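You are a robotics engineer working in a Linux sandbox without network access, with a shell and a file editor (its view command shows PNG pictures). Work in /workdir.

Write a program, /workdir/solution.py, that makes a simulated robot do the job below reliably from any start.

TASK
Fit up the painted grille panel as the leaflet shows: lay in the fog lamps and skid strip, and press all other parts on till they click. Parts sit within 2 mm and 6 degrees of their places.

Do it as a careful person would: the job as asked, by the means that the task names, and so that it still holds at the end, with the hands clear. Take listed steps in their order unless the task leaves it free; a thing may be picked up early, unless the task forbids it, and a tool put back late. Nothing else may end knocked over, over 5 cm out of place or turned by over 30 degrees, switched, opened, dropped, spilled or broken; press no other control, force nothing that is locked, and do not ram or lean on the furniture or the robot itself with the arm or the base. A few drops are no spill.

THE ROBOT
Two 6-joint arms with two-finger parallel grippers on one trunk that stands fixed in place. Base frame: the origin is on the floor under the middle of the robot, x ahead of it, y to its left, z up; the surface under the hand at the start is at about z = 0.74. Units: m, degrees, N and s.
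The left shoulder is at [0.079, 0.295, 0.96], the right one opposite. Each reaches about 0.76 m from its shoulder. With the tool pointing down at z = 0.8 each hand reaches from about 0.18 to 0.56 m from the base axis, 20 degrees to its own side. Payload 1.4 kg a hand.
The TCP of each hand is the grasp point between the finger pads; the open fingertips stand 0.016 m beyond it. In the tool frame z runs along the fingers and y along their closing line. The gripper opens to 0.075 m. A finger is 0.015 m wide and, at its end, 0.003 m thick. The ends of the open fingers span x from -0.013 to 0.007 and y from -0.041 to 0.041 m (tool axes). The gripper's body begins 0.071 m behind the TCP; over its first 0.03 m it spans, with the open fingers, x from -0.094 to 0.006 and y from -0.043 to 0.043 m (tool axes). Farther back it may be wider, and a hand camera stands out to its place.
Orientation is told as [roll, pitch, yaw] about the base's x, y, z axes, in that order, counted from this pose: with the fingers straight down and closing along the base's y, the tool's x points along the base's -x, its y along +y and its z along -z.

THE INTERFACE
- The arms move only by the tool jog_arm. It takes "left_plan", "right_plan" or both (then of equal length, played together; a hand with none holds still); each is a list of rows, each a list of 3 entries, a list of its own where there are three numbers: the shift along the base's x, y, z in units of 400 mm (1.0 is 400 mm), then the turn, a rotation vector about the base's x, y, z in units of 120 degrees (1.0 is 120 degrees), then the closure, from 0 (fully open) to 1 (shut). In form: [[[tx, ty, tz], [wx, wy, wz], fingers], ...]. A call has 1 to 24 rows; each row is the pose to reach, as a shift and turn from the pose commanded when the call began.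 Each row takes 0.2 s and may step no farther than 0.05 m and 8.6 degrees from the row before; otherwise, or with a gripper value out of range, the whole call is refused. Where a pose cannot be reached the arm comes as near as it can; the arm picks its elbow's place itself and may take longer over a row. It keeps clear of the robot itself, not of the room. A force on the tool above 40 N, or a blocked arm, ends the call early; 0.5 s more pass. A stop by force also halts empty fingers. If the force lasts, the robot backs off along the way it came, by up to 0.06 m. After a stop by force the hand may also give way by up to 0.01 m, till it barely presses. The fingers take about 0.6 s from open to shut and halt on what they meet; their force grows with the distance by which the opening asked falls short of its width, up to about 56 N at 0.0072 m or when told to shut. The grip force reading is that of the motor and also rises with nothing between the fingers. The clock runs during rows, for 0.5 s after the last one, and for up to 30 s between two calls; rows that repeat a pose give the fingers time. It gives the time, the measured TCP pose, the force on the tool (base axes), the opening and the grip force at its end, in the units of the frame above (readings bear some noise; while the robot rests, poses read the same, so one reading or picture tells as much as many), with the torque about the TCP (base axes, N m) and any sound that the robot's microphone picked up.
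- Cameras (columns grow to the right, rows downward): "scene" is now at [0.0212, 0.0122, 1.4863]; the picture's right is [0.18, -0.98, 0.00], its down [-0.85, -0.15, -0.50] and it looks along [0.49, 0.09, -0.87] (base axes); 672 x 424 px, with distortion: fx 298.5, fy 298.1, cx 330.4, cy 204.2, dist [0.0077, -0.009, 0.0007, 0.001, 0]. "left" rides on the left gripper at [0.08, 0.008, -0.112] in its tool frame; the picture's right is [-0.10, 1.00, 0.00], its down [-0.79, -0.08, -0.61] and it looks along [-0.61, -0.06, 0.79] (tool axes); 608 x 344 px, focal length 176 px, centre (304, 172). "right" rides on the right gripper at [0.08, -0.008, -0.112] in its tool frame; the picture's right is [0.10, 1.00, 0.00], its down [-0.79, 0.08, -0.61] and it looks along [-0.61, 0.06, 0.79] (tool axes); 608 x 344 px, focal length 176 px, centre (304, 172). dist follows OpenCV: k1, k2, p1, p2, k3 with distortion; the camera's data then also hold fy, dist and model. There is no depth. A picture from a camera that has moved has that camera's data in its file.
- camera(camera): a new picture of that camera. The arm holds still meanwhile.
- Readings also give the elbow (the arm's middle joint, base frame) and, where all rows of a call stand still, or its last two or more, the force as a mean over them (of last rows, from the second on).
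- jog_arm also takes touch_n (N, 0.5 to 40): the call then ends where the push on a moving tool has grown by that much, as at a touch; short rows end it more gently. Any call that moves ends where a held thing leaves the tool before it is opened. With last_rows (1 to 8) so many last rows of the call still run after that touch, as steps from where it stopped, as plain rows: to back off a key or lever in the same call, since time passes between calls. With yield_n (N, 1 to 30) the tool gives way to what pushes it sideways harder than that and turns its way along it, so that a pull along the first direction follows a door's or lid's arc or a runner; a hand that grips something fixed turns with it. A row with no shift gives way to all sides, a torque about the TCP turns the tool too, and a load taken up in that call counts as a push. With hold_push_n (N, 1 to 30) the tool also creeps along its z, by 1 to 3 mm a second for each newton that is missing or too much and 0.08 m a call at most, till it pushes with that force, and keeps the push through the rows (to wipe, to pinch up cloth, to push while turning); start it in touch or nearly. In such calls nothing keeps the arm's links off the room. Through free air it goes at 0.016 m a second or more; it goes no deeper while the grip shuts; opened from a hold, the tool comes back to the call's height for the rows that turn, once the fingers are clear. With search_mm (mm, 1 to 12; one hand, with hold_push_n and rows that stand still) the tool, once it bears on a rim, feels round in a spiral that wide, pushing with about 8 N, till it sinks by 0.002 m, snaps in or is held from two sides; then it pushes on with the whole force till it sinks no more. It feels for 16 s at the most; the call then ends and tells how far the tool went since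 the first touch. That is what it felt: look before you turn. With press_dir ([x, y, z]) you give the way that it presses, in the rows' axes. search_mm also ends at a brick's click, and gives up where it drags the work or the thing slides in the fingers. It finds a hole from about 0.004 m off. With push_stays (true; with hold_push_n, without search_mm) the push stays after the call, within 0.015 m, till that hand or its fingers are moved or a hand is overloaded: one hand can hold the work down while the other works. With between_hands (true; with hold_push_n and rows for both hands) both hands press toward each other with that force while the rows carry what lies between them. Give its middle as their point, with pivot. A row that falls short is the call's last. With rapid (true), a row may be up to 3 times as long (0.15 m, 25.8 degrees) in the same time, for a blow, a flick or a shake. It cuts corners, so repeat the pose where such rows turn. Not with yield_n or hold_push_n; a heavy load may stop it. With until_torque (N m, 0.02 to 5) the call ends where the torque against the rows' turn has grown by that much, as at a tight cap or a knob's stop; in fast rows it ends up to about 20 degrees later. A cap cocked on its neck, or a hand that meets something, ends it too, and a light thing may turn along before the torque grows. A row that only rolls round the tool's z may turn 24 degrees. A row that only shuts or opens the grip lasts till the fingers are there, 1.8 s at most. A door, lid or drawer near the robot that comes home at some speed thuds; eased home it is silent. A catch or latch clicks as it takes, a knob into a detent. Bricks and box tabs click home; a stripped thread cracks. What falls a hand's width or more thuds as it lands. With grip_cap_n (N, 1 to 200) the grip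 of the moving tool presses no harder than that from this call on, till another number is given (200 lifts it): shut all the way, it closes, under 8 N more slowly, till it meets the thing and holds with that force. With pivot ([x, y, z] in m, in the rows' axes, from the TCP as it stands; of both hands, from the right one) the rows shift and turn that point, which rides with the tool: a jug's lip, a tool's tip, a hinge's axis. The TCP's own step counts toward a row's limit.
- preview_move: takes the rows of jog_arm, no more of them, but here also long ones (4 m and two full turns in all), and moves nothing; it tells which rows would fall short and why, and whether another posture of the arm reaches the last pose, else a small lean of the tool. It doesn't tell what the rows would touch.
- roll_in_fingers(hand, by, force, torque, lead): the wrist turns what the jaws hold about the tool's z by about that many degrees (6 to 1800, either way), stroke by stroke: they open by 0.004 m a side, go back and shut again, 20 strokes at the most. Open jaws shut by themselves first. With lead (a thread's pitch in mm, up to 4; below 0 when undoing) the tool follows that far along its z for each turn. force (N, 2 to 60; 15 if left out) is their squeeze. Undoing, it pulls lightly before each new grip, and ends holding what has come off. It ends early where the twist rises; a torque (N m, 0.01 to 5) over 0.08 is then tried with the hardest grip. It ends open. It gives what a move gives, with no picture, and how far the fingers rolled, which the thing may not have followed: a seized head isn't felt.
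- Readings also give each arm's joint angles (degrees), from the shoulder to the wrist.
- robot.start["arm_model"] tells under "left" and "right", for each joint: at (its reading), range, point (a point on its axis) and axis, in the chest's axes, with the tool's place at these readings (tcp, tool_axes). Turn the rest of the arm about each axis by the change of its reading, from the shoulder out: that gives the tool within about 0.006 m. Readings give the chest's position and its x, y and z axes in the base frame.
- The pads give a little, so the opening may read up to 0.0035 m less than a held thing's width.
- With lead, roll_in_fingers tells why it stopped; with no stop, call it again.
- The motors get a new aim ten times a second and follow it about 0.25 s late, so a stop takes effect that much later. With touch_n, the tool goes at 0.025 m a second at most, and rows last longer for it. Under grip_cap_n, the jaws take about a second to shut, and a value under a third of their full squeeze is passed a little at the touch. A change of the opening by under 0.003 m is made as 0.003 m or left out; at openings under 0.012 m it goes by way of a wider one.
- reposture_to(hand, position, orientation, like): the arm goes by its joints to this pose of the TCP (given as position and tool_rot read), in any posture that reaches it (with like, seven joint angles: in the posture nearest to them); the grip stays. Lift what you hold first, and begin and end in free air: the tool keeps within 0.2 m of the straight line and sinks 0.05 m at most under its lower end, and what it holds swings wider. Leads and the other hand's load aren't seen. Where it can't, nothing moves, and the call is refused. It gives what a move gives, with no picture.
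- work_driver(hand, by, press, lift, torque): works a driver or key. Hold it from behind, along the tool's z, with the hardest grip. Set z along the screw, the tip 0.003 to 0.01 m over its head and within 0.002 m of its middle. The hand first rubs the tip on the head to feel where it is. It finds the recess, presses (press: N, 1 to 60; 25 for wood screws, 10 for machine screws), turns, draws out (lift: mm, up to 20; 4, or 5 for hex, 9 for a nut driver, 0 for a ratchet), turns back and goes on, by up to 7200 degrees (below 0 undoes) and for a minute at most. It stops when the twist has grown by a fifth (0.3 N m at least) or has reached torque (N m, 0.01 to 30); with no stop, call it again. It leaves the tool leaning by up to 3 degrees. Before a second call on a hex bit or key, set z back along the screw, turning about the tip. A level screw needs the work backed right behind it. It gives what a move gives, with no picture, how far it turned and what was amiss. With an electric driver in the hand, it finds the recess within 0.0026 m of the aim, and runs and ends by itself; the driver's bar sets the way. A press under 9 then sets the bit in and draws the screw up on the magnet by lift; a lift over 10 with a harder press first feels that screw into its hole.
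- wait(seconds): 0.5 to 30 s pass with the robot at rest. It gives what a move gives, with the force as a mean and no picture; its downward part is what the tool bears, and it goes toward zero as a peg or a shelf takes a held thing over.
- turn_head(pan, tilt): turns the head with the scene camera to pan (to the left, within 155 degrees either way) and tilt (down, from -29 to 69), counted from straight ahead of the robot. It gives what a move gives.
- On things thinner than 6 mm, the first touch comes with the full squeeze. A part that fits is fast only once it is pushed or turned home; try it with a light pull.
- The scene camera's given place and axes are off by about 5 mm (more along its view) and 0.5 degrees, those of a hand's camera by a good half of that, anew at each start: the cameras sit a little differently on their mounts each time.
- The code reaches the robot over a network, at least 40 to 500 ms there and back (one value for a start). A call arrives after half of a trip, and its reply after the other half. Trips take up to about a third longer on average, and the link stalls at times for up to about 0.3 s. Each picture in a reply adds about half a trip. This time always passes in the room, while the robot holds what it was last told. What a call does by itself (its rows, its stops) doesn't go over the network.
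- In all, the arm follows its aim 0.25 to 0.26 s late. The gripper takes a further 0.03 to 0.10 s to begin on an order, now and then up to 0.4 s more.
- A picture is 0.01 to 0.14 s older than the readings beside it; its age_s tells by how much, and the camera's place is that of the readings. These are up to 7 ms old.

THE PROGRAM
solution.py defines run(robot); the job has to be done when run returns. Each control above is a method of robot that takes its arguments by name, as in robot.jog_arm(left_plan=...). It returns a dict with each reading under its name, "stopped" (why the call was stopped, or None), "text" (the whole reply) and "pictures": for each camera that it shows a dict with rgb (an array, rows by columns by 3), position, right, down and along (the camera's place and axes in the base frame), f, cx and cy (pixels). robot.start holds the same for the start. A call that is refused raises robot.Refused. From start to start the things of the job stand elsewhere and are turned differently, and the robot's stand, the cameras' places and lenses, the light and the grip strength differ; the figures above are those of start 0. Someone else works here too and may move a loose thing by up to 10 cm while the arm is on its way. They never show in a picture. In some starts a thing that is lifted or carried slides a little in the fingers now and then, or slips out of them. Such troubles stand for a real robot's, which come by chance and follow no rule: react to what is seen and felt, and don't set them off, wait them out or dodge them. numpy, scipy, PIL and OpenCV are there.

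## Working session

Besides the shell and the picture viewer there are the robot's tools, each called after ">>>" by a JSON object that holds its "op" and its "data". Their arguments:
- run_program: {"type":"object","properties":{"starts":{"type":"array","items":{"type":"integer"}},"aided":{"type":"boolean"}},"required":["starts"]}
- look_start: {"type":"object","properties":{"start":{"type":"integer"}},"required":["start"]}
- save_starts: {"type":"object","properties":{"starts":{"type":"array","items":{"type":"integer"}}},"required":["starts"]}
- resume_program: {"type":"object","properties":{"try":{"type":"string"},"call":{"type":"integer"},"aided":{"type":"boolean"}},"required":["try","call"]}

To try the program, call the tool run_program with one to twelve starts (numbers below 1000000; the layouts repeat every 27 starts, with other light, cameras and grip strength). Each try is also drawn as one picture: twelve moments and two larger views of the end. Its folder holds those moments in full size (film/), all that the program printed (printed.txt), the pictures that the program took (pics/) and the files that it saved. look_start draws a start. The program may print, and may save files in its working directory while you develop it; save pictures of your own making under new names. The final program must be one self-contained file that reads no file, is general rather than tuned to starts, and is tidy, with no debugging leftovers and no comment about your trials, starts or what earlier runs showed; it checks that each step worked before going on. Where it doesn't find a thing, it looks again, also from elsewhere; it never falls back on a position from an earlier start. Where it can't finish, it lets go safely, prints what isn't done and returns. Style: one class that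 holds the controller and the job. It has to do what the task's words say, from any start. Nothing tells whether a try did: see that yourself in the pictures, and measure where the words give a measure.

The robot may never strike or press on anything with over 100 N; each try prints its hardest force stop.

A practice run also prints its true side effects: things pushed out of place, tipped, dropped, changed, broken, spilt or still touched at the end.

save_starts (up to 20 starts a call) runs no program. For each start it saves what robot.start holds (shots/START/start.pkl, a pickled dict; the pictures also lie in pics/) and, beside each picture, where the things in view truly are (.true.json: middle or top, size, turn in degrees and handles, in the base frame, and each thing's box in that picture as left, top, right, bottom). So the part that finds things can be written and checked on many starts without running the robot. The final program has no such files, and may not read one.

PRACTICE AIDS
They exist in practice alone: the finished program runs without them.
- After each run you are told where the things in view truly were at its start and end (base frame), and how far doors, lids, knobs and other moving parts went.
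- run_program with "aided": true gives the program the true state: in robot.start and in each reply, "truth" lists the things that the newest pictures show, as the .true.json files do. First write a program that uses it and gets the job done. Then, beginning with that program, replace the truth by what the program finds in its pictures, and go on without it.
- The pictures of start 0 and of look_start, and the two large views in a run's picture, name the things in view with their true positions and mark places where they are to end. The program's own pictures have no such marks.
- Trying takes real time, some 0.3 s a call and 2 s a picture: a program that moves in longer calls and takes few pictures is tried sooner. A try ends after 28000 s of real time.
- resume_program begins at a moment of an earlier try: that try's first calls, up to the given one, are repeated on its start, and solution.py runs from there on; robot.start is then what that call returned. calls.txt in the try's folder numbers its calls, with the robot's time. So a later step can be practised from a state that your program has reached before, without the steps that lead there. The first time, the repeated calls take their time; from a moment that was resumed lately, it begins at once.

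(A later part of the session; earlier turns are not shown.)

```bash
cd /workdir && cat src/d_plan.py src/e_finding.py
```

```text
# Planning. The room is a map of heights; a plan is one carry, with one hand and one grip.

MAP_CELL, MAP_CORNER, MAP_SIZE = 1.5 * MM, np.array([0.0, -0.9]), (700, 1200)
MAP_POINTS = np.dstack([*(np.indices(MAP_SIZE).T * MAP_CELL + MAP_CORNER).T, np.full(MAP_SIZE, TABLE_Z)])
PLATFORM = make_shape([], [(prism(oblong(344, 896), 800, 875), BLACK)])
PLATFORM_LOW, PLATFORM_HIGH = np.array([-1, -0.44, 0.8]), np.array([0.166, 0.44, 0.875])
FINGER_LENGTH = FINGER_SECTIONS[0][0] * MM
PAD = np.array([0.5, 0, 13]) * MM
PADS_DOWN = FINGERS_DOWN @ shift(*-PAD)
WIDEST = 0.075
STOPOVER_COST = 25


def finger_points(gap):
    """Points on the outside of both fingers, in the tool's frame."""
    sections = np.array(FINGER_SECTIONS)[::-1]
    levels = [16.9, 12, 5, -3, -11, -20, -32, -46, -66]
    back, front, inner, outer = (np.interp(levels, sections[:, 0], column) for column in sections.T[1:])
    around = [(front, inner), (front, outer), ((front + back) / 2, 0.8 * outer), (back, inner + 2.5)]
    half = min(gap, WIDEST) / 2 / MM
    return np.vstack([np.column_stack([x, side * (y + half), levels]) for side in (1, -1) for x, y in around]) * MM


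def fingertips(gap):
    return finger_points(gap)[::9]


def hand_points():
    """Points on the gripper's body, the wrist and the hand camera, in the tool's frame."""
    body = prism([(x, y) for x in np.linspace(-94, 6, 5) for y in np.linspace(-43, 43, 5)], -101, -71)
    wrist = prism(circle(70, -44)[::3], -135, -175)
    camera = prism([(x, y) for x in (-13, 0, 13) for y in (-16, 0, 16)], -22, 0)
    return np.vstack([body, wrist, apply(shift(80, 0, -112) @ turn("y", -38 * DEG), camera)]) * MM


HAND_POINTS = hand_points()


def platform_gap(points):
    return np.maximum(points - PLATFORM_HIGH, PLATFORM_LOW - points).max(-1).min(-1)


def map_cells(points):
    cells = np.clip((points[..., :2] - MAP_CORNER) / MAP_CELL + 0.5, 0, np.subtract(MAP_SIZE, 1)).astype(np.int32)
    return cells[..., 0], cells[..., 1]


def make_room(bodies, ground, table, failures):
    """The heights of some bodies (fine), the same with the table and a margin (coarse), and the poses that failed."""
    heights = ground.copy()
    solids = [apply(pose, solid) for shape, pose in bodies for solid in shape.solids]
    for solid in sorted(solids, key=lambda corners: corners[:, 2].max()):
        cv2.fillConvexPoly(heights, cv2.convexHull(np.column_stack(map_cells(solid)[::-1])), solid[:, 2].max())
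    return SimpleNamespace(fine=heights, coarse=np.maximum(cv2.dilate(heights, np.ones((17, 17), np.uint8)), TABLE_Z),
                           table=table, failures=failures, random=np.random.default_rng(len(failures)))


def clearance(heights, points):
    return (points[..., 2] - heights[map_cells(points)]).min(-1)


def lowest(pose, points):
    return apply(pose, points)[..., 2].min(-1)


def heading(vectors):
    return np.arctan2(vectors[..., 1], vectors[..., 0])


def lying(kind, x, y, yaw, tilt):
    """Pose of a part on the table, with its middle over x and y."""
    rest = turn("x", tilt) @ shift(z=-kind.height / 2)
    return shift(x, y, TABLE_Z - lowest(rest, kind.shape.corners)) @ turn("z", yaw) @ rest


def pose_costs(arm, room, tools, widths):
    """How awkward it is to bring the tool down into each of these poses; infinite where it cannot be done."""
    costs, widths = np.full(len(tools), np.inf), np.broadcast_to(widths, len(tools))
    chosen = np.flatnonzero(tools[:, 2, 2] < -0.45)
    for rise in (0.04, -0.012, 0):
        joints = joints_for(arm, shift(z=rise) @ tools[chosen])
        slack = np.minimum(joints - JOINT_LOW, JOINT_HIGH - joints) / DEG
        chosen, joints, slack = (values[slack.min(1) > 3] for values in (chosen, joints, slack))
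    tools, read = tools[chosen], SHOULDER[arm.name] @ forward(joints)
    lean = np.arccos(np.minimum(-tools[:, 2, 2], 1)) / DEG
    cost = (lean / 15) ** 2 + np.maximum(lean - 38, 0) + 120 * np.abs(tools[:, 2, 1])
    cost += (np.maximum(60 - joints[:, 2] / DEG, 0) / 7) ** 2 + 0.5 * np.maximum(10 - slack.min(1), 0)
    headroom = clearance(room.coarse, apply(tools, HAND_POINTS)) / MM
    cost += np.where(headroom < 4, np.inf, np.maximum(15 - headroom, 0))
    for width in np.unique(widths[chosen]):
        same = widths[chosen] == width
        points = np.vstack([finger_points(width + 12 * MM), HAND_POINTS])
        gap = np.minimum(platform_gap(apply(tools[same], points)) + 3 * MM, platform_gap(apply(read[same], points))) / MM
        cost[same] += np.where(gap < 2, np.inf, 1.5 * np.maximum(30 - gap, 0))
        for spare, penalty in ((2, 60), (7, 30), (13, 10), (22, 3)):
            points = apply(tools[same], finger_points(width + spare * MM))
            cost[same] += penalty * (clearance(room.fine, points) < 0.5 * MM)
        cost[same] += np.where(lowest(tools[same], fingertips(width)) < TABLE_Z + 0.5 * MM, np.inf, 0)
    for name, failed in room.failures:
        alike = np.exp(-(norm((tools - failed)[:, :3, 0]) / 0.4) ** 2) * (norm((tools - failed)[:, :2, 3]) < 0.025)
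        cost += 30 * (name == arm.name) * alike
    costs[chosen] = cost
    return costs


def best_pose(arms, costs, tools):
    """The hand and the pose of least cost, from a row of costs for each arm."""
    hand, index = np.unravel_index(np.argmin(costs), np.shape(costs))
    if np.isinf(costs[hand][index]):
        raise RuntimeError("neither hand can get there")
    return arms[hand], tools[index]


def plan_view(arms, room, spots, weights):
    """The hand and its pose whose camera shows the most of some spots on the table, from near and steeply above."""
    count, uniform = 1500, room.random.uniform
    tools = turn("z", uniform(-3, 3, count)) @ turn("y", uniform(-0.6, 0.3, count)) @ turn("x", uniform(-0.8, 0.8, count) ** 3)
    tools = tools @ FINGERS_DOWN
    rays = unit(np.column_stack([uniform(-0.7, 0.7, count), uniform(-0.8, -0.3, count), np.ones(count)]))
    ahead = (tools @ arms[0].mount @ shift(*rays.T * uniform(0.15, 0.3, count)))[:, :3, 3]
    tools = shift(*(room.random.choice(spots, count, p=weights / weights.sum()) - ahead).T) @ tools
    tools = tools[clearance(np.maximum(room.coarse, PANEL_Z), apply(tools, finger_points(WIDEST))) > 0.02]
    costs = np.array([pose_costs(arm, room, tools, WIDEST) + 30 * arm.parked for arm in arms])
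    for hand, index in np.argwhere(np.isfinite(costs)):
        camera = tools[index] @ arms[hand].mount
        across, down, depth = apply(inverse(camera), spots).T
        lines = camera[:3, 3] - spots
        between = spots[:, None] + lines[:, None] * np.linspace(0.15, 0.9, 12)[:, None] ** 2
        shown = (np.abs(across) < 1.4 * depth) & (down > -0.9 * depth) & (down < -0.2 * depth)
        shown &= (clearance(room.fine, between) > 0) & (platform_gap(between) > 0.01)
        worth = np.clip(3 * unit(lines)[:, 2] - 1.7, 0, 1) * np.sqrt(0.17 / np.maximum(depth, 0.17))
        costs[hand, index] -= 300 * np.average(shown * worth, weights=weights)
    return best_pose(arms, costs, tools)


def plan_press(arms, room, part, opening):
    """The hand and its pose whose fingertips bear best on a part in its seat."""
    kind = part.kind
    hands = (turn("z", np.arange(0, 360, 15) * DEG)[:, None] @ turn("y", np.arange(-36, 13, 4) * DEG)).reshape(-1, 4, 4)
    hands = hands @ FINGERS_DOWN
    hands = hands @ shift(np.clip(hands[:, 2, 0] / 0.1, -1, 1) * 5 * MM, 0, -FINGER_LENGTH)
    tools = (part.pose @ shift(kind.clips, 0, kind.height)[:, None] @ hands).reshape(-1, 4, 4)
    costs = []
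    for arm in arms:
        softness = np.square(yielding(joints_for(arm, tools))) @ STIFFNESS / MM
        costs.append(pose_costs(arm, room, shift(z=5 * MM) @ tools, opening) + 3 * arm.parked
                     + 8 * np.maximum(softness - 5, 0) + 60 * np.repeat(np.abs(kind.clips), len(hands)))
    return best_pose(arms, costs, tools)


def flat_grips(kind, tilt):
    """Tool poses in the part's frame, with the width between the jaws and a cost for each."""
    grips = []
    for across, width, cost in ((shift(), kind.width, 0), (turn("z", 90 * DEG), kind.length, 25 * (kind.length > 0.06)),
                                (turn("x", 90 * DEG), kind.height, 15), (turn("x", -90 * DEG), kind.height, 15)):
        for from_end in (0.025, 0.055, 0.085) if kind in SLATS else (kind.length / 2,):
            along = min(from_end - kind.length / 2, 0)
            for pitch in np.arange(-180, 180, 4) * DEG if 0 < width < WIDEST else ():
                hand = across @ turn("y", pitch) @ PADS_DOWN
                level = kind.sunk + 2.5 * MM - lowest(hand, fingertips(0))
                if across[2, 2] < 0.5:
                    level = kind.height / 2
                elif tilt or abs(pitch) > 45 * DEG:
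                    level = kind.sunk + min(5 * MM, 0.35 * (kind.height - kind.sunk))
                if tilt or hand[2, 2] < -0.45 and across[2, 2] > 0.5:
                    grips.append((shift(along, 0, level) @ hand, width, cost + (along / 0.03) ** 2))
    return [np.array(column) for column in zip(*grips)]


def skew_grips(arms, room, part):
    """Grips that take a part by its edges. They only serve to fetch it from where no flat grip reaches."""
    kind, uniform, count = part.kind, room.random.uniform, 50000
    bearings = room.random.choice([heading((part.pose - shoulder)[:, 3]) for shoulder in SHOULDER.values()], count)
    hands = (turn("z", bearings + uniform(-1.2, 1.2, count) ** 3) @ turn("y", uniform(-1.05, 0.5, count))
             @ turn("z", uniform(-2.1, 2.1, count)) @ PADS_DOWN)
    facing, slant = heading(hands[..., 1]) - 90 * DEG, np.arcsin(np.abs(hands[:, 2, 1]))
    twist = ((facing - heading(part.pose[:, 0]) + 45 * DEG) % (90 * DEG) - 45 * DEG) * bool(kind.length or part.tilt)
    sides = turn("z", facing - twist)
    if kind.length > 0.1:
        hands, twist = turn("z", -twist) @ hands, 0
    x, y, z = apply(inverse(sides) @ part.pose, kind.shape.corners[ConvexHull(kind.shape.corners).vertices]).T
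    walls = [y < y.min(0) + 1.6 * MM, y > y.max(0) - 1.6 * MM]
    foot, top = np.where(walls, z, 1).min(1).max(0), np.where(walls, z, 0).max(1).min(0)
    breadth = np.minimum(np.ptp(y, axis=0), 7 * MM if kind is LAMP_RING else 1)
    widths = (breadth / np.cos(slant) + np.ptp(x, axis=0) * np.abs(twist) / 2).round(3)
    # The upper pad has to get below the top edge while the lower fingertip stays above the table.
    highest = top - breadth / 2 * np.tan(slant)
    level = np.maximum(np.minimum(highest - 2 * MM, (foot + top) / 2),
                       TABLE_Z + 0.5 * MM - lowest(hands, fingertips(0)) + (widths / 2 + 3 * MM) * np.sin(slant))
    level += np.maximum(highest + MM - level, 0) * uniform(0, 1, count) ** 2
    along = uniform(-0.3, 0.3, count) * kind.length * (kind in SLATS)
    tools = sides @ shift(np.average(x, 0, walls[0]) + along, y.min(0) + breadth / 2, level) @ hands
    extra = 40 + (twist * max(kind.length, 0.03) / (5 * MM)) ** 2 + (along / 0.03) ** 2
    extra += np.where(widths > WIDEST - 8 * MM, np.inf, 4 * np.maximum((level - highest) / MM + 2.5, 0) ** 2)
    chosen = np.flatnonzero(extra < 400)
    costs = extra[chosen] + np.min([pose_costs(arm, room, tools[chosen], widths[chosen]) for arm in arms], 0)
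    return [column[chosen[np.argsort(costs)[:10]]] for column in (inverse(part.pose) @ tools, widths, extra)]


def grip_costs(arms, room, grips, widths, poses, slant):
    """For each row of like poses of a part, each arm and each grip: the least cost, and the pose that has it.

    slant: how far the closing line of each grip may be from level, as a sine.
    """
    tools = poses[:, :, None] @ grips
    usable = np.abs(tools[..., 2, 1]) < slant
    costs = np.full((len(arms), *usable.shape), np.inf)
    costs[:, usable] = [pose_costs(arm, room, tools[usable], np.broadcast_to(widths, usable.shape)[usable]) for arm in arms]
    costs = costs.swapaxes(0, 1)
    return costs.min(2), poses[np.arange(len(poses))[:, None, None], costs.argmin(2)]


def free_places(room, kind, tilt):
    """Some poses in which a part can be put down in between."""
    random = room.random
    poses = lying(kind, random.uniform(0.23, 0.62, 4000), random.normal(0, 0.28, 4000), random.uniform(0, 7, 4000), tilt)
    cells = map_cells(apply(poses, 1.3 * kind.shape.points[::7]))
    return poses[((room.coarse[cells] < TABLE_Z + MM) & room.table[cells]).all(1)][:80]


def plan_carry(arms, room, part, seat, direct=False):
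    """The first carry of the easiest way to bring a part to a seat, by way of the table if that helps."""
    kind = part.kind
    leans = shift(z=-lowest(kind.leans, kind.shape.corners)) @ kind.leans
    lift = shift(z=(5 if part.tilt else 3) * MM)
    grips, widths, extra = flat_grips(kind, part.tilt)
    seating, seated = grip_costs(arms, room, grips, widths, lift @ seat @ (kind.turns[:, None] @ leans).reshape(1, -1, 4, 4), 1)
    costs, poses = grip_costs(arms, room, grips, widths, part.pose @ kind.turns[None], 0.05)
    totals, ends = costs + extra + seating, inverse(lift) @ seated
    if not direct and totals.min() > min(STOPOVER_COST + (seating + extra).min() + costs.min(), 80):
        flat = len(grips)
        if (costs + extra).min() > 50:
            grips, widths, extra = map(np.concatenate, zip((grips, widths, extra), skew_grips(arms, room, part)))
        places = np.vstack([[part.pose], free_places(room, kind, part.tilt)])
        costs, poses = grip_costs(arms, room, grips, widths, places[:, None] @ kind.turns, 0.05 + (np.arange(len(grips)) >= flat))
        detour = STOPOVER_COST + 15 * (norm((places - seat)[:, :2, 3]) + norm((places - part.pose)[:, :2, 3]))
        # What it costs to end a carry at the seat (row 0) or at a place, with all that is still to do from there.
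        onward, ends = np.full(costs.shape, np.inf), poses.copy()
        onward[:1, :, :flat], ends[:1, :, :flat] = seating, inverse(lift) @ seated
        for _ in range(2):
            onward[1:] = (costs + (detour + (costs + extra + onward.min(0)).min((1, 2)))[:, None, None])[1:]
        totals = costs[0] + extra + onward
    goal, hand, grip = np.unravel_index(totals.argmin(), totals.shape)
    return SimpleNamespace(cost=totals.min(), reach=costs[0].min(), arm=arms[hand], part=part, grip=grips[grip],
                           width=widths[grip], approach=inverse(part.pose) @ poses[0, hand, grip] @ grips[grip],
                           end=ends[goal, hand, grip], seat=None if goal else seat)


# Finding things. A picture is laid out on the map, and shapes are matched against what differs from the table.

SMALLEST_PATCH = 80 * MM**2 / MAP_CELL**2


def grown(mask, radius):
    return cv2.distanceTransform(np.uint8(~mask), cv2.DIST_L2, 3) * MAP_CELL <= radius


def patches_of(mask):
    """The cells of each connected patch that is large enough to matter."""
    _, labels, sizes, _ = cv2.connectedComponentsWithStats(np.uint8(mask))
    return [np.argwhere(labels == label) for label in range(1, len(sizes)) if sizes[label, 4] > SMALLEST_PATCH]


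def mask_of(cells):
    mask = np.zeros(MAP_SIZE, bool)
    mask[tuple(cells.T)] = True
    return mask


def hull_of(patches):
    hull = np.zeros(MAP_SIZE, np.uint8)
    if patches:
        cv2.fillConvexPoly(hull, cv2.convexHull(np.int32(np.vstack(patches)[:, ::-1])), 1)
    return hull > 0


def lay_out(picture, bodies):
    """How much each cell of the map speaks for each colour (1) or for bare table (-1), where the table is in sight."""
    points = apply(inverse(picture.pose), MAP_POINTS)
    pixels = project(picture, points)
    flat = (np.indices(picture.rgb.shape[1::-1]).T[::2, ::2] - picture.middle) / picture.focal
    rays = unit(np.dstack([flat, np.ones(flat.shape[:2])]))
    hidden = np.isfinite(cast(moved(inverse(picture.pose), bodies), rays.reshape(-1, 3))[0]).reshape(rays.shape[:2])
    steep = norm(points) < 1.8 * (picture.pose[2, 3] - TABLE_Z)
    seen = steep & in_frame(picture, pixels) & ~grown(sample(np.float32(hidden), pixels / 2) > 0.3, 3 * MM)
    view = sample(picture.rgb, pixels)
    light = view.mean(-1)
    warmth = (view[..., 0] - view[..., 2]) / (view[..., 0] + view[..., 2] + 20)
    wood = ~grown(~seen | (warmth < 0.2) | (light < 60), 7 * MM)
    stretches = patches_of(wood)
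    table = hull_of([cells for cells in stretches if len(cells) > 0.06 * max(map(len, stretches))])
    scanned, seen = seen, seen & table
    if wood.any():
        light, warmth = light / np.median(light[wood]), warmth / np.median(warmth[wood])
    present = np.clip(np.maximum((0.55 - warmth) / 0.2, (0.62 - 0.25 * warmth - light) / 0.12), -1, 1)
    blue, dark, pale = np.clip([-4 * warmth - 0.4, (0.7 - light) / 0.3, (light - 0.7) / 0.3], 0, 1)
    fits = [np.full(MAP_SIZE, 0.3), 1.5 * dark - 0.5 - 0.5 * blue, 1.3 * np.maximum(blue, 0.7 * pale) - 0.3,
            1 - 0.8 * dark - blue, 2 * pale - 1 - blue, 0.9 - blue]
    evidence = np.float32([np.where(present > 0, present * fit, present) for fit in fits])
    evidence[BLACK] = np.maximum(evidence[BLACK], np.clip((0.56 - light) / 0.2, -1, 0.4) - blue)
    evidence[CHROME] = np.maximum(evidence[CHROME], cv2.dilate(evidence[CHROME], np.ones((3, 3))) - 0.6)
    return SimpleNamespace(evidence=np.where(seen, evidence, np.float32(-0.05)), seen=seen, present=seen & (present > 0),
                           scanned=scanned, table=table, light=light, eye=picture.pose[:3, 3])


def score_of(match):
    return match.score


def match_shape(view, evidence, cells, kind, tilt, yaw):
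    """The best place among some cells for a part that lies in this way, with how well it explains them."""
    pose = lying(kind, *MAP_POINTS[tuple((cells.min(0) + cells.max(0)) // 2)][:2], yaw, tilt)
    solids = [apply(pose, solid) - view.eye for solid in kind.shape.solids]
    shadows = [(view.eye[:2] + s[:, :2] * (TABLE_Z - view.eye[2]) / s[:, 2:] - MAP_CORNER) / MAP_CELL for s in solids]
    corner = np.floor(np.vstack(shadows).min(0)).astype(int)
    template = np.full(np.int32(np.vstack(shadows).max(0) - corner + 2), 255, np.uint8)
    for index in np.argsort([-norm(solid.mean(0)) for solid in solids]):
        corners = shadows[index] - corner - 0.5 * unit(shadows[index] - shadows[index].mean(0))
        cv2.fillConvexPoly(template, cv2.convexHull(np.int32(16 * corners[:, ::-1])), int(kind.shape.colours[index]), shift=4)
    play = np.minimum(np.ptp(cells, axis=0) // 2, 80) + 8
    window = np.ix_(*(np.arange(corner[k] - play[k], corner[k] + play[k] + template.shape[k]) % MAP_SIZE[k] for k in (0, 1)))
    scores = sum(cv2.matchTemplate(evidence[colour][window], np.float32(template == colour), cv2.TM_CCORR)
                 for colour in set(kind.shape.colours))
    offset = np.unravel_index(scores.argmax(), scores.shape) - play
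    covered = (np.argwhere(template < 255) + corner + offset) % MAP_SIZE
    seen = view.seen[tuple(covered.T)]
    return SimpleNamespace(kind=kind, tilt=tilt, yaw=yaw, pose=shift(*offset * MAP_CELL) @ pose, covered=covered,
                           score=scores.max(), quality=scores.max() / ((seen & (template[template < 255] != WOOD)).sum() + 10))


def match_patch(view, cells, rests):
    """For each kind of part, its best match with a patch of cells or some of it; the best of these comes first."""
    evidence = np.where(view.seen & ~grown(mask_of(cells), 4 * MM), np.float32(-1), view.evidence)
    evidence[WOOD] = np.maximum(evidence[WOOD], 0)
    angles = np.arange(0, 180, 0.5) * DEG
    across = np.column_stack([-np.sin(angles), np.cos(angles)]) @ cells.T
    direction = angles[np.argmax([np.square(np.convolve(np.bincount(np.int32(4 * (row - row.min()))), np.ones(12))).sum()
                                  for row in across])]
    matches = []
    for kind, tilt in rests:
        if kind.width * max(kind.width, kind.length) < 6 * len(cells) * MAP_CELL**2:
            yaws = np.arange(0, 360, 20) if tilt else np.arange(0, 180, 15) if 0 < kind.length < 0.1 else [0]
            rough = max((match_shape(view, evidence, cells, kind, tilt, direction + yaw * DEG) for yaw in yaws), key=score_of)
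            yaws = rough.yaw + np.arange(-4, 5) * 0.8 * MM / kind.shape.radius
            matches.append(max((match_shape(view, evidence, cells, kind, tilt, yaw) for yaw in yaws), key=score_of))
    return sorted(matches, key=score_of, reverse=True)


def find_things(view, rests):
    """The sightings on the table, each a list of what it may be, and the cells that bulky things take up."""
    patches = patches_of(~grown(~grown(view.present, 2 * MM), 2 * MM))
    sightings, bulky, solid = [], np.zeros(MAP_SIZE, bool), ~grown(~view.present, 2.5 * MM)
    while patches:
        cells = patches.pop()
        area, sides = len(cells) * MAP_CELL**2, np.multiply(cv2.minAreaRect(np.int32(cells))[1], MAP_CELL)
        if area > 0.03 or area > max(0.006, 0.6 * sides.prod()) and sides.min() > 0.045:
            # A smaller patch may be just the label of a carton that has the colour of the table.
            bulky |= cv2.dilate(np.uint8(mask_of(cells)), np.ones((15, 75) if area < 0.03 else (1, 1))) > 0
        elif solid[tuple(cells.T)].any():
            best, *_ = matches = match_patch(view, cells, rests)
            taken = grown(hull_of([best.covered]), 4 * MM)
            rest = mask_of(cells) & ~taken
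            if best.quality > 0.3 and len(cells) - rest.sum() > 0.8 * SMALLEST_PATCH:
                round_it = grown(taken, 3 * MM) & ~taken
                whole = view.seen[taken | grown(mask_of(cells), 4 * MM) & grown(taken, 0.025)].mean() > 0.985
                merit = best.quality - view.evidence[:, round_it][1:].max(0).mean()
                for match in matches:
                    match.whole, match.eye, match.worth = whole, view.eye, merit - 0.35 + 3 * (match.score / best.score - 1)
                sightings.append(matches)
                patches += patches_of(rest)
    return [matches for matches in sightings if not bulky[tuple(matches[0].covered.T)].all()], bulky


def identify(sightings, kinds):
    """The parts that the sightings most likely are, given that each entry of kinds is there once."""
    worths = [[max([0] + [match.worth for match in matches if match.kind is kind]) for kind in kinds] for matches in sightings]
    pairs = zip(*linear_sum_assignment(np.reshape(worths, (len(sightings), len(kinds))), maximize=True))
    return [match for row, column in pairs for match in sightings[row]
            if match.kind is kinds[column] and match.worth == worths[row][column]]


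def without(things, unwanted):
    return [thing for thing in things if not any(thing is other for other in unwanted)]


def others_than(sightings, parts):
    return [matches for matches in sightings if len(without(matches, parts)) == len(matches)]


def of_kind(parts, kind):
    return [part for part in parts if part.kind is kind]


def bodies_of(parts):
    return [(part.kind.shape, part.pose) for part in parts]


def middle(part):
    return apply(part.pose, part.kind.shape.centre)


def overlap(part, other):
    """Whether two sightings are of the same thing."""
    first, second = (apply(p.pose, p.kind.shape.centre + np.outer(np.linspace(-0.3, 0.3, 15), [p.kind.length, 0, 0]))
                     for p in (part, other))
    return norm(first[:, None, :2] - second[:, :2]).min() < 0.008 + 0.3 * (part.kind.width + other.kind.width)


def merge_sightings(known, found, view):
    """What is known after a new view. Of two sightings of a thing, the fuller or else the closer one counts."""
    def rank(match):
        return match.whole, match.eye[2] < 1.3 if match.whole else match.score

    found = [new for new in found if not any(overlap(new[0], old[0]) and rank(old[0]) > rank(new[0]) for old in known)]
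    return found + [old for old in known if not any(overlap(new[0], old[0]) for new in found)
                    and not view.seen[map_cells(apply(old[0].pose, 1.3 * old[0].kind.shape.points))].all()]


def find_block(view):
    """The wooden block, which shows only by its four holes, as a list of bodies."""
    grain = cv2.blur(np.abs(view.light - cv2.blur(view.light, (21, 21))), (21, 21))
    spots = cv2.morphologyEx(view.light, cv2.MORPH_BLACKHAT, np.ones((9, 9))) - 4 * grain
    spots = cv2.dilate(spots * view.seen, np.ones((3, 3)))
    matches = []
    for yaw in np.arange(0, 90, 3) * DEG:
        holes = np.zeros((49, 49), np.uint8)
        holes[tuple(np.int32(24.5 + 32 * MM / MAP_CELL * turn("z", yaw + np.arange(45, 360, 90) * DEG)[:, :2, 0].T))] = 1
        _, score, _, (column, row) = cv2.minMaxLoc(cv2.erode(spots, holes))
        matches.append((score, yaw, row, column))
    score, yaw, row, column = max(matches)
    top = MAP_POINTS[row, column] + (view.eye - MAP_POINTS[row, column]) * BLOCK.height / (view.eye[2] - TABLE_Z)
    return [(BLOCK.shape, lying(BLOCK, *top[:2], yaw, 0.0))] if score > 0.02 else []
```

```bash
cd /workdir && cat src/b_shapes.py dev/hooks.py dev/full.py dev/rs.sh dev/ln.sh dev/pics.py dev/build.sh
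```

```text
# Shapes are unions of convex solids of one colour each, given in millimetres.

WOOD, BLACK, BLUE, GREY, WHITE, CHROME = range(6)
PALETTE = np.array([[200, 150, 80], [25, 25, 28], [75, 145, 190], [145, 145, 148], [225, 225, 225], [140, 140, 140.0]])


def prism(outline, low, high):
    return np.array([(x, y, z) for x, y in outline for z in (low, high)], float)


def oblong(length, width, x=0.0, y=0.0, corner=0.0):
    angles = (np.arange(4)[:, None] + np.linspace(0, 1, 4 if corner else 1)) * np.pi / 2
    centres = np.array([[1, 1], [-1, 1], [-1, -1], [1, -1]]) * [length / 2 - corner, width / 2 - corner] + [x, y]
    return (centres[:, None] + corner * np.stack([np.cos(angles), np.sin(angles)], -1)).reshape(-1, 2)


def circle(diameter, x=0.0, y=0.0):
    angles = np.arange(24) * 15 * DEG
    return 0.5035 * diameter * np.stack([np.cos(angles), np.sin(angles)], -1) + [x, y]


def opening(outline, level=0.0):
    """A hole, as the dark patch that it makes in a face."""
    return prism(outline, level, level + 0.05), BLACK


def make_shape(traced, plain=()):
    """Face planes of all solids, and sample points along the edges of those that are traced in pictures."""
    planes, samples, corners = [], [], []
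    for index, (points, colour) in enumerate([*traced, *plain]):
        hull = ConvexHull(np.asarray(points) * MM)
        planes.append(np.unique(hull.equations.round(7), axis=0))
        corners.append(hull.points[hull.vertices])
        for face, side in np.argwhere(hull.neighbors > np.arange(len(hull.neighbors))[:, None]):
            normals = hull.equations[[face, hull.neighbors[face, side]], :3]
            first, last = hull.points[np.delete(hull.simplices[face], side)]
            if index < len(traced) and normals[0] @ normals[1] < 0.9999 and norm(last - first) > 0.3 * MM:
                count = int(np.ceil(norm(last - first) / (3 * MM)))
                step = (last - first) / count
                samples += [[*(first + (k + 0.5) * step), *step, *normals.ravel(), colour] for k in range(count)]
    samples, points = np.reshape(samples, (-1, 13)), np.vstack(corners)
    centre = (points.min(0) + points.max(0)) / 2
    return SimpleNamespace(planes=np.vstack(planes), starts=np.cumsum([0] + [len(p) for p in planes[:-1]]),
                           colours=np.array([colour for _, colour in [*traced, *plain]]), solids=corners,
                           corners=points, centre=centre, radius=norm(points - centre).max(),
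                           points=samples[:, :3], steps=samples[:, 3:6], faces=samples[:, 6:12].reshape(-1, 2, 3),
                           paint=samples[:, 12].astype(int))


def make_finger(sections, side):
    """Each section: z, back x, front x, inner y and outer y, counted from the gripping face."""
    rings = [[(back, side * inner, z), (front, side * inner, z), (front, side * outer, z), (back, side * (inner + 1), z)]
             for z, back, front, inner, outer in sections]
    pieces = [(a + b, BLACK) for a, b in zip(rings, rings[1:])]
    return make_shape(pieces[:-1], pieces[-1:])


FINGER_SECTIONS = [(16.9, -5, 5.9, 0.15, 2.7), (5, -15.9, 6.3, 0.15, 4.5), (-10.8, -29.9, 6.5, 1, 7.2),
                   (-46.3, -58.9, 6.3, 2.6, 22.3), (-66, -72, 6.3, 3, 30)]
FINGERS = {side: make_finger(FINGER_SECTIONS, side) for side in (1, -1)}
PALM = make_shape([], [(prism(oblong(104, 104, -42), -170, -62), BLACK)])

PANEL_OUTLINE = [(-203, -101), (203, -101), (235, -20), (235, 101), (-235, 101), (-235, -20)]
PANEL_HOLES = [[(-83.9, -21.85), (83.9, -21.85), (137.3, 93.3), (-137.3, 93.3)], oblong(300.8, 24.8, 0, -82),
               circle(48.4, -186, 6), circle(48.4, 186, 6), oblong(62.2, 10, -188, 72), oblong(62.2, 10, 188, 72),
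               circle(17.3, -124, -30), circle(17.3, 124, -30), oblong(36.3, 16.4, -60, -44),
               oblong(20.2, 16.4, 0, -44), circle(22.4, 60, -44)]
PANEL = make_shape([opening(hole) for hole in PANEL_HOLES],
                   [(prism(PANEL_OUTLINE, -34, 0), BLUE)] + [(prism(oblong(34, 30, x, 112), -30, -8), GREY) for x in (-180, 180)])


def round_solid(*levels):
    """A turned body from (diameter, height) pairs."""
    return np.array([(x, y, z) for diameter, z in levels for x, y in circle(diameter)])


def make_ring():
    points = round_solid((57, 0), (57, 17.5), (43, 17.5), (43, 14), (48.5, 0)).reshape(5, -1, 3)
    return make_shape([(points[:, [k - 1, k]].reshape(-1, 3), BLACK) for k in range(points.shape[1])])


def make_slat(length):
    return make_shape([(np.vstack([prism(oblong(length, 11), 12, 12.5), prism(oblong(length - 3, 8), 13, 14)]), CHROME)],
                      [(prism(oblong(length - 0.1, 10.9), 0, 12), WOOD)])


def make_plug(stub, sunk, head, height):
    """A painted cap on a stub. Its wall mirrors what is round it."""
    return make_shape([(prism(circle(stub), 0, sunk), BLACK), (round_solid((head - 1, height - 1.8), (head - 4, height)), BLUE)],
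                      [(prism(circle(head - 1.1), sunk, height - 1.8), WOOD)])


def make_kind(name, shape, seats, width, sunk, stub, length=0, clips=(0,), tilt=0, lean=0):
    """A kind of part. Its origin is the middle of its underside, and x runs along it.

    seats: the places of its origin on the panel; width: across the jaws; sunk: how much of it the fingers must
    leave free; stub: how far it goes in; length: none for round parts; clips: where along x it is pressed;
    tilt: how it lies on the table; lean: how far it may lean about x as it goes in.
    """
    return SimpleNamespace(name=name, shape=shape, seats=[shift(*np.multiply(seat, MM)) for seat in seats],
                           width=width * MM, sunk=sunk * MM, stub=stub * MM, length=length * MM,
                           clips=np.multiply(clips, MM), tilt=tilt * DEG, height=shape.corners[:, 2].max(),
                           leans=turn("x", np.arange(-lean, lean + 1, 4) * DEG),
                           spread=np.array([1.0 if length > 100 else 0.42, 0.42]) * MM,
                           turns=turn("z", np.arange(0, 360, 180 if length else 15) * DEG))


RIVET_PLACES = (-120, -40, 40, 120)
SLATS = [make_kind(name + " chrome slat", make_slat(162 + 26 * k), [(0, 28 * k - 6, -2)], 12, 4, 7, 162 + 26 * k,
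                   np.linspace(-0.8, 0.8, 5) * (59 + 13 * k), lean=28)
         for k, name in enumerate(["shortest", "short", "long", "longest"])]
FOG_LAMP = make_kind("fog lamp", make_shape(
    [(prism(circle(48), 0, 27), BLACK)], [(prism(circle(42), 27, 27.5), CHROME), (round_solid((31, 28), (24, 36)), WHITE)]),
    [(-186, 6, -16), (186, 6, -16)], 48, 16, 16, clips=())
LAMP_RING = make_kind("lamp ring", make_ring(), [(-186, 6, 0), (186, 6, 0)], 57, 3, 12)
RUNNING_LAMP = make_kind("running lamp", make_shape(
    [(prism(oblong(61, 9), 0, 8), BLACK), (prism(oblong(72, 16, corner=4), 7.5, 16), BLACK),
     (prism(oblong(68, 12, corner=3), 16, 19), WHITE)]), [(-188, 72, -8), (188, 72, -8)], 16, 8, 8, 72, lean=8)
SENSOR = make_kind("parking sensor", make_plug(16.4, 12, 21.6, 21), [(-124, -30, -12), (124, -30, -12)], 22, 12, 12)
TOWING_COVER = make_kind("towing eye cover", make_plug(21.4, 8, 30.6, 17), [(60, -44, -8)], 31, 8, 8)
FRONT_CAMERA = make_kind("front camera", make_shape(
    [(prism(oblong(19.6, 15.4), 0, 11), BLACK), (prism(oblong(26, 22, corner=2), 11, 21.2), GREY)],
    [(round_solid((13, 21), (13, 24), (4, 27)), CHROME)]), [(0, -44, -11)], 22, 11, 11, 26, tilt=90)
RADAR_COVER = make_kind("radar cover", make_shape(
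    [(prism(oblong(35.4, 15.4), 0, 8), BLACK),
     (np.vstack([prism(oblong(45.6, 23.4, corner=3), 8.5, 15), prism(oblong(40, 18), 8, 17)]), BLACK)]),
    [(-60, -44, -8)], 24, 8, 8, 46)
SKID_STRIP = make_kind("skid strip", make_shape(
    [(prism(oblong(300, 24), 0, 12), GREY)] + [opening(circle(7.5, x), 12) for x in RIVET_PLACES]),
    [(0, -82, -3)], 24, 3, 3, 300, clips=())
RIVET = make_kind("push rivet", make_shape(
    [(round_solid((4.6, 0), (6.3, 1), (6.3, 20)), BLACK), (round_solid((15.7, 19.3), (15.7, 25.3), (12.5, 27), (7, 28)), BLACK)]),
    [(x, -82, -10.5) for x in RIVET_PLACES], 16, 19, 19.5, tilt=75)
LEAFLET = [*SLATS[::-1], FOG_LAMP, LAMP_RING, RUNNING_LAMP, SENSOR, TOWING_COVER, FRONT_CAMERA, RADAR_COVER,
           SKID_STRIP, RIVET]
BLOCK = make_kind("block", make_shape([opening(circle(7.5, x, y), 22) for x in (-22, 22) for y in (-22, 22)],
                                      [(prism(oblong(90, 90), 0, 22), WOOD)]), [], 90, 0, 0, 90)


# ---- dev hooks ----
import pickle as _pk, time as _time, re as _re, traceback as _tb
np.set_printoptions(precision=1,suppress=True,linewidth=220)
_LOG=open('log.txt','w'); _REC=[]; _S=SimpleNamespace(n=0,clock=0,pic=None,fits=[],truth={},calls=0,t0=_time.time())
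U=np.array([MM,MM,MM,DEG,DEG,DEG]); KINDS={k.name:k for k in LEAFLET}
def log(*a): print('%4d %6.1f'%(_S.calls,_S.clock),*a,file=_LOG,flush=True)
def rpy(T): return Rotation.from_matrix((T@FINGERS_DOWN)[:3,:3]).as_euler('xyz',degrees=True).round().astype(int)
def _things(r):
    t=r.get('truth') or []
    return t['things'] if isinstance(t,dict) else t
class Tap:
    def __init__(s,r): s.r=r; s.start=r.start; _S.truth=_things(r.start)
    def __getattr__(s,name):
        f=getattr(s.r,name)
        if name=='Refused': return f
        def g(**kw):
            if _time.time()-_S.t0>CAP: raise TimeoutError('cap')
            r=f(**kw); _S.calls+=1; _S.clock=r.get('clock',_S.clock); _S.last=r
            if name=='camera':
                _S.n+=1; _S.truth=_things(r); d=r['pictures'][kw['camera']]
                cv2.imwrite('i%03d.jpg'%_S.n,np.asarray(d['rgb'])[...,::-1],[cv2.IMWRITE_JPEG_QUALITY,97,cv2.IMWRITE_JPEG_SAMPLING_FACTOR,cv2.IMWRITE_JPEG_SAMPLING_FACTOR_444])
                _REC.append(dict(what='pic',n=_S.n,cam=kw['camera'],data={k:v for k,v in d.items() if k!='rgb'},truth=_S.truth,call=_S.calls))
            else:
                extra=[l for l in r['text'].split('\n') if l.strip() and 'joints allow' not in l and not _re.match(r'(left_|right_|chest|head|clock|truth|stops so far)',l)]
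                opts={k:v for k,v in kw.items() if 'plan' not in k and k!='press_dir'}; h='left' if 'left_plan' in kw else 'right'
                if extra or r.get('stopped'): log('   ',name,opts,'F',r.get(h+'_wrist_force'),'w',r.get(h+'_gripper_width'),r.get('stopped') or '',' | '.join(extra)[:400])
            return r
        return g
_trace=trace
def _name(shape):
    return next((k.name for k in LEAFLET+[BLOCK] if k.shape is shape),'panel' if shape is PANEL else 'palm' if shape is PALM else 'f1' if shape is FINGERS[1] else 'f-1' if shape is FINGERS[-1] else '?')
def trace(picture,belief,place,bodies,others):
    f=_trace(picture,belief,place,bodies,others)
    _REC.append(dict(what='fit',n=_S.n,name=_name(bodies[0][0]),T0=place(belief.mean),T=place(f.mean),bodies=[(_name(s),p) for s,p in bodies],others=[(_name(s),p) for s,p in others],share=f.share,length=f.length,surprise=f.surprise))
    log('      #%d fit %s share %.2f len %d surprise %.1f'%(_S.n,_REC[-1]['name'],f.share,f.length,f.surprise))
    return f
def dump(): _pk.dump(_REC,open('rec.pkl','wb'))
def truth_parts(T):
    return [SimpleNamespace(kind=KINDS[t['name']],tilt=KINDS[t['name']].tilt,fitted=False,pose=lying(KINDS[t['name']],*t['centre'][:2],t['yaw']*DEG,KINDS[t['name']].tilt)) for t in T if t['name'] in KINDS]
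def true_part(j,kind,c):
    L=[t for t in _S.truth if t['name']==kind.name]
    return min(L,key=lambda t:norm(t['centre']-c)) if L else None
def true_of(j,part,pose):
    c=apply(pose,part.kind.shape.centre); t=true_part(j,part.kind,c)
    if t is None or norm(t['centre']-c)>.15: return ''
    return 'true-ref %s yaw %d tilt %d'%((t['centre']-c)*1e3,t['yaw'],t['tilt'])
SHORT={k.name:n for k,n in zip(LEAFLET,['s4','s3','s2','s1','fog','ring','run','sens','tow','cam','radar','strip','rivet'])}
def brief(parts): return ' '.join('%s%s(%.2f,%.2f)%s%.1f'%(SHORT[p.kind.name],'/%d'%round(p.tilt/DEG) if p.tilt!=p.kind.tilt else '',*middle(p)[:2],'w' if p.whole else 'p',p.worth) for p in parts)
def ang(T): return 'L%.0f/%.0f'%(np.arccos(min(-T[2,2],1))/DEG,np.arcsin(T[2,1])/DEG)
def wrap(j,name,before=None,after=None):
    f=getattr(j,name)
    def g(*a,**k):
        if before: before(*a,**k)
        r=f(*a,**k)
        if after: after(r,*a,**k)
        return r
    setattr(j,name,g)
_print=print
def print(*a,**k):
    if 'file' in k: _print(*a,**k)
    else: log('PRINT',*a)
def instrument(j):
    S=_S; S.plan=None
    def state(): return dict(panel=j.panel,parts=[(p.kind.name,p.pose,f,p.tilt) for f,L in ((True,j.fitted),(False,j.loose)) for p in L])
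    def sv(r):
        cnt={SHORT[k.name]:len(of_kind(j.loose+j.fitted,k))-len(k.seats) for k in LEAFLET}
        log('SURVEY #%d'%S.n,{k:v for k,v in cnt.items() if v},'extra',len(j.sightings)-len(j.loose),'block',len(j.blocks)); log('  parts',brief(j.loose))
        log('  truth',' '.join('%s(%.3f,%.3f,%.3f)t%d'%(SHORT.get(t['name']),*t['centre'],t['tilt']) for t in S.truth))
    wrap(j,'survey',after=sv)
    def nt(v,pic,hiding=()):
        log('  notice #%d'%S.n,brief([p for p in j.loose if p.eye is v.eye]),'| extra',brief([m[0] for m in others_than(j.sightings,j.loose) if m[0].eye is v.eye]))
        _REC.append(dict(what='notice',n=S.n,pose=pic.pose,hiding=[(_name(s),p) for s,p in hiding],**state()))
    wrap(j,'notice',after=nt)
    def pl(p,*a):
        S.plan=p; log('PLAN',SHORT[p.part.kind.name],p.arm.name,'cost %.0f'%p.cost,'at',p.part.pose[:2,3]*1e3,rpy(p.part.pose@p.approach),'->',rpy(p.end@p.grip),'w%.0f'%(p.width/MM),'seat' if p.seat is not None else 'STOP %s'%(p.end[:2,3]*1e3),'#%d'%S.n,true_of(j,p.part,p.part.pose))
    wrap(j,'single_out',after=pl)
    wrap(j,'sight',after=lambda r,arm,p:arm.held or log('  sight #%d'%S.n,to_vector(shift(*-PAD)@inverse(j.tool(arm))@p.pose@S.plan.approach@shift(*PAD))/U,true_of(j,p,p.pose)))
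    wrap(j,'pick',after=lambda r,p:log(' picked #%d gap %.1f'%(S.n,p.arm.gap/MM),'grip',to_vector(shift(*-PAD)@j.in_hand(p.arm)@p.grip@shift(*PAD))/U,true_of(j,p.part,p.arm.taken_from)))
    wrap(j,'check_grip',after=lambda r,arm,*a:log('  #%d at'%S.n,to_vector(inverse(S.plan.end)@j.part_pose(arm))/U,'Fz %.0f'%arm.force[2],true_of(j,arm.held,S.plan.end)))
    _jog=j.jog; S.F=[]
    def jg(arm,*a): _jog(arm,*a); S.F.append(round(float(norm(arm.force))))
    j.jog=jg
    wrap(j,'press',before=lambda arm:S.F.clear(),after=lambda r,arm:log('  press',SHORT[j.fitted[-1].kind.name],arm.name,ang(j.tool(arm)),S.F,'NOCLICK' if j.click_due() else 'ok'))
    wrap(j,'insert',after=lambda r,p:(log(' inserted',SHORT[p.part.kind.name]),dump()))
    wrap(j,'look_for',before=lambda k:log('LOOKROUND',k.name))
def run(robot):
    j=GrilleFitter(Tap(robot)); instrument(j)
    try: body(j)
    except TimeoutError: log('CAP')
    except Exception: log(_tb.format_exc()); _print(_tb.format_exc()[-500:])
    log('END fitted %d clicks %d fails %d real %.0f cpu %.0f'%(len(j.fitted),j.clicks,len(j.failures),_time.time()-_S.t0,_time.process_time())); dump()
CAP=2400
def body(j): j.run(); j.take_picture('scene')
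#!/bin/sh
# usage: rs.sh runfolder -> only troubles, with the plan they belong to
/workdir/dev/rd.sh $1 | sed -E 's/Trouble: //; s/stopped in row [0-9]+ \((left|right) hand\): //; s/the (left|right) arm was held up //; s/\(the readings.*//' | awk '/PLAN/{p=$0; sub(/^ *[0-9]+ [0-9.]+ PLAN /,"",p); sub(/ true-ref.*/,"",p)} /picked|inserted| press |LOOKROUND|SURVEY| sight /{s=$3" "$4} /PLAN/{s="plan"} /#[0-9]+ at /{s="at "$3} /PRINT/{sub(/PRINT /,""); print $0" <"s"> "p; p=""} /LOOKROUND|END|Error|pop|thud/{print}' | cut -c1-210
#!/bin/sh
# usage: ln.sh run from to (call numbers)
/workdir/dev/rd.sh $1 | awk -v a=$2 -v b=$3 '$1>=a && $1<=b' | sed -E 's/^ *([0-9]+) [0-9.]+ /\1 /; s/\[ /[/g; s/ \]/]/g; s/true-ref/T/'
import sys,cv2,numpy as np,os
# usage: pics.py run:n[,n] ...
ims=[]; C=int(os.environ.get('C',2)); Z=float(os.environ.get('Z',1))
for a in sys.argv[1:]:
    r,ns=a.split(':')
    for n in map(int,ns.split(',')):
        im=cv2.imread('/workdir/runs/%s/i%03d.jpg'%(r,n))
        if os.environ.get('B'): x0,y0,x1,y1=map(int,os.environ['B'].split(',')); im=im[y0:y1,x0:x1]
        im=cv2.resize(im,None,fx=Z,fy=Z,interpolation=cv2.INTER_CUBIC if Z>1 else cv2.INTER_AREA); cv2.putText(im,'%s #%d'%(r[9:],n),(3,14),0,.5,(0,255,255),1,cv2.LINE_AA); ims.append(im)
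h,w=max(i.shape[0] for i in ims),max(i.shape[1] for i in ims)
ims=[cv2.copyMakeBorder(i,0,h-i.shape[0],0,w-i.shape[1],0) for i in ims]; ims+=[0*ims[0]]*(-len(ims)%C)
os.system('rm -f /workdir/v/a.png'); cv2.imwrite('/workdir/v/a.png',np.vstack([np.hstack(ims[i:i+C]) for i in range(0,len(ims),C)]))
#!/bin/sh
# usage: build.sh [experiment.py]  (no argument: the final program)
cd /workdir; if [ -n "$1" ]; then cat src/[a-y]_*.py dev/hooks.py "$@" > solution.py; else cat src/[a-z]_*.py > solution.py; fi; python3 -m py_compile solution.py && wc -l solution.py
```

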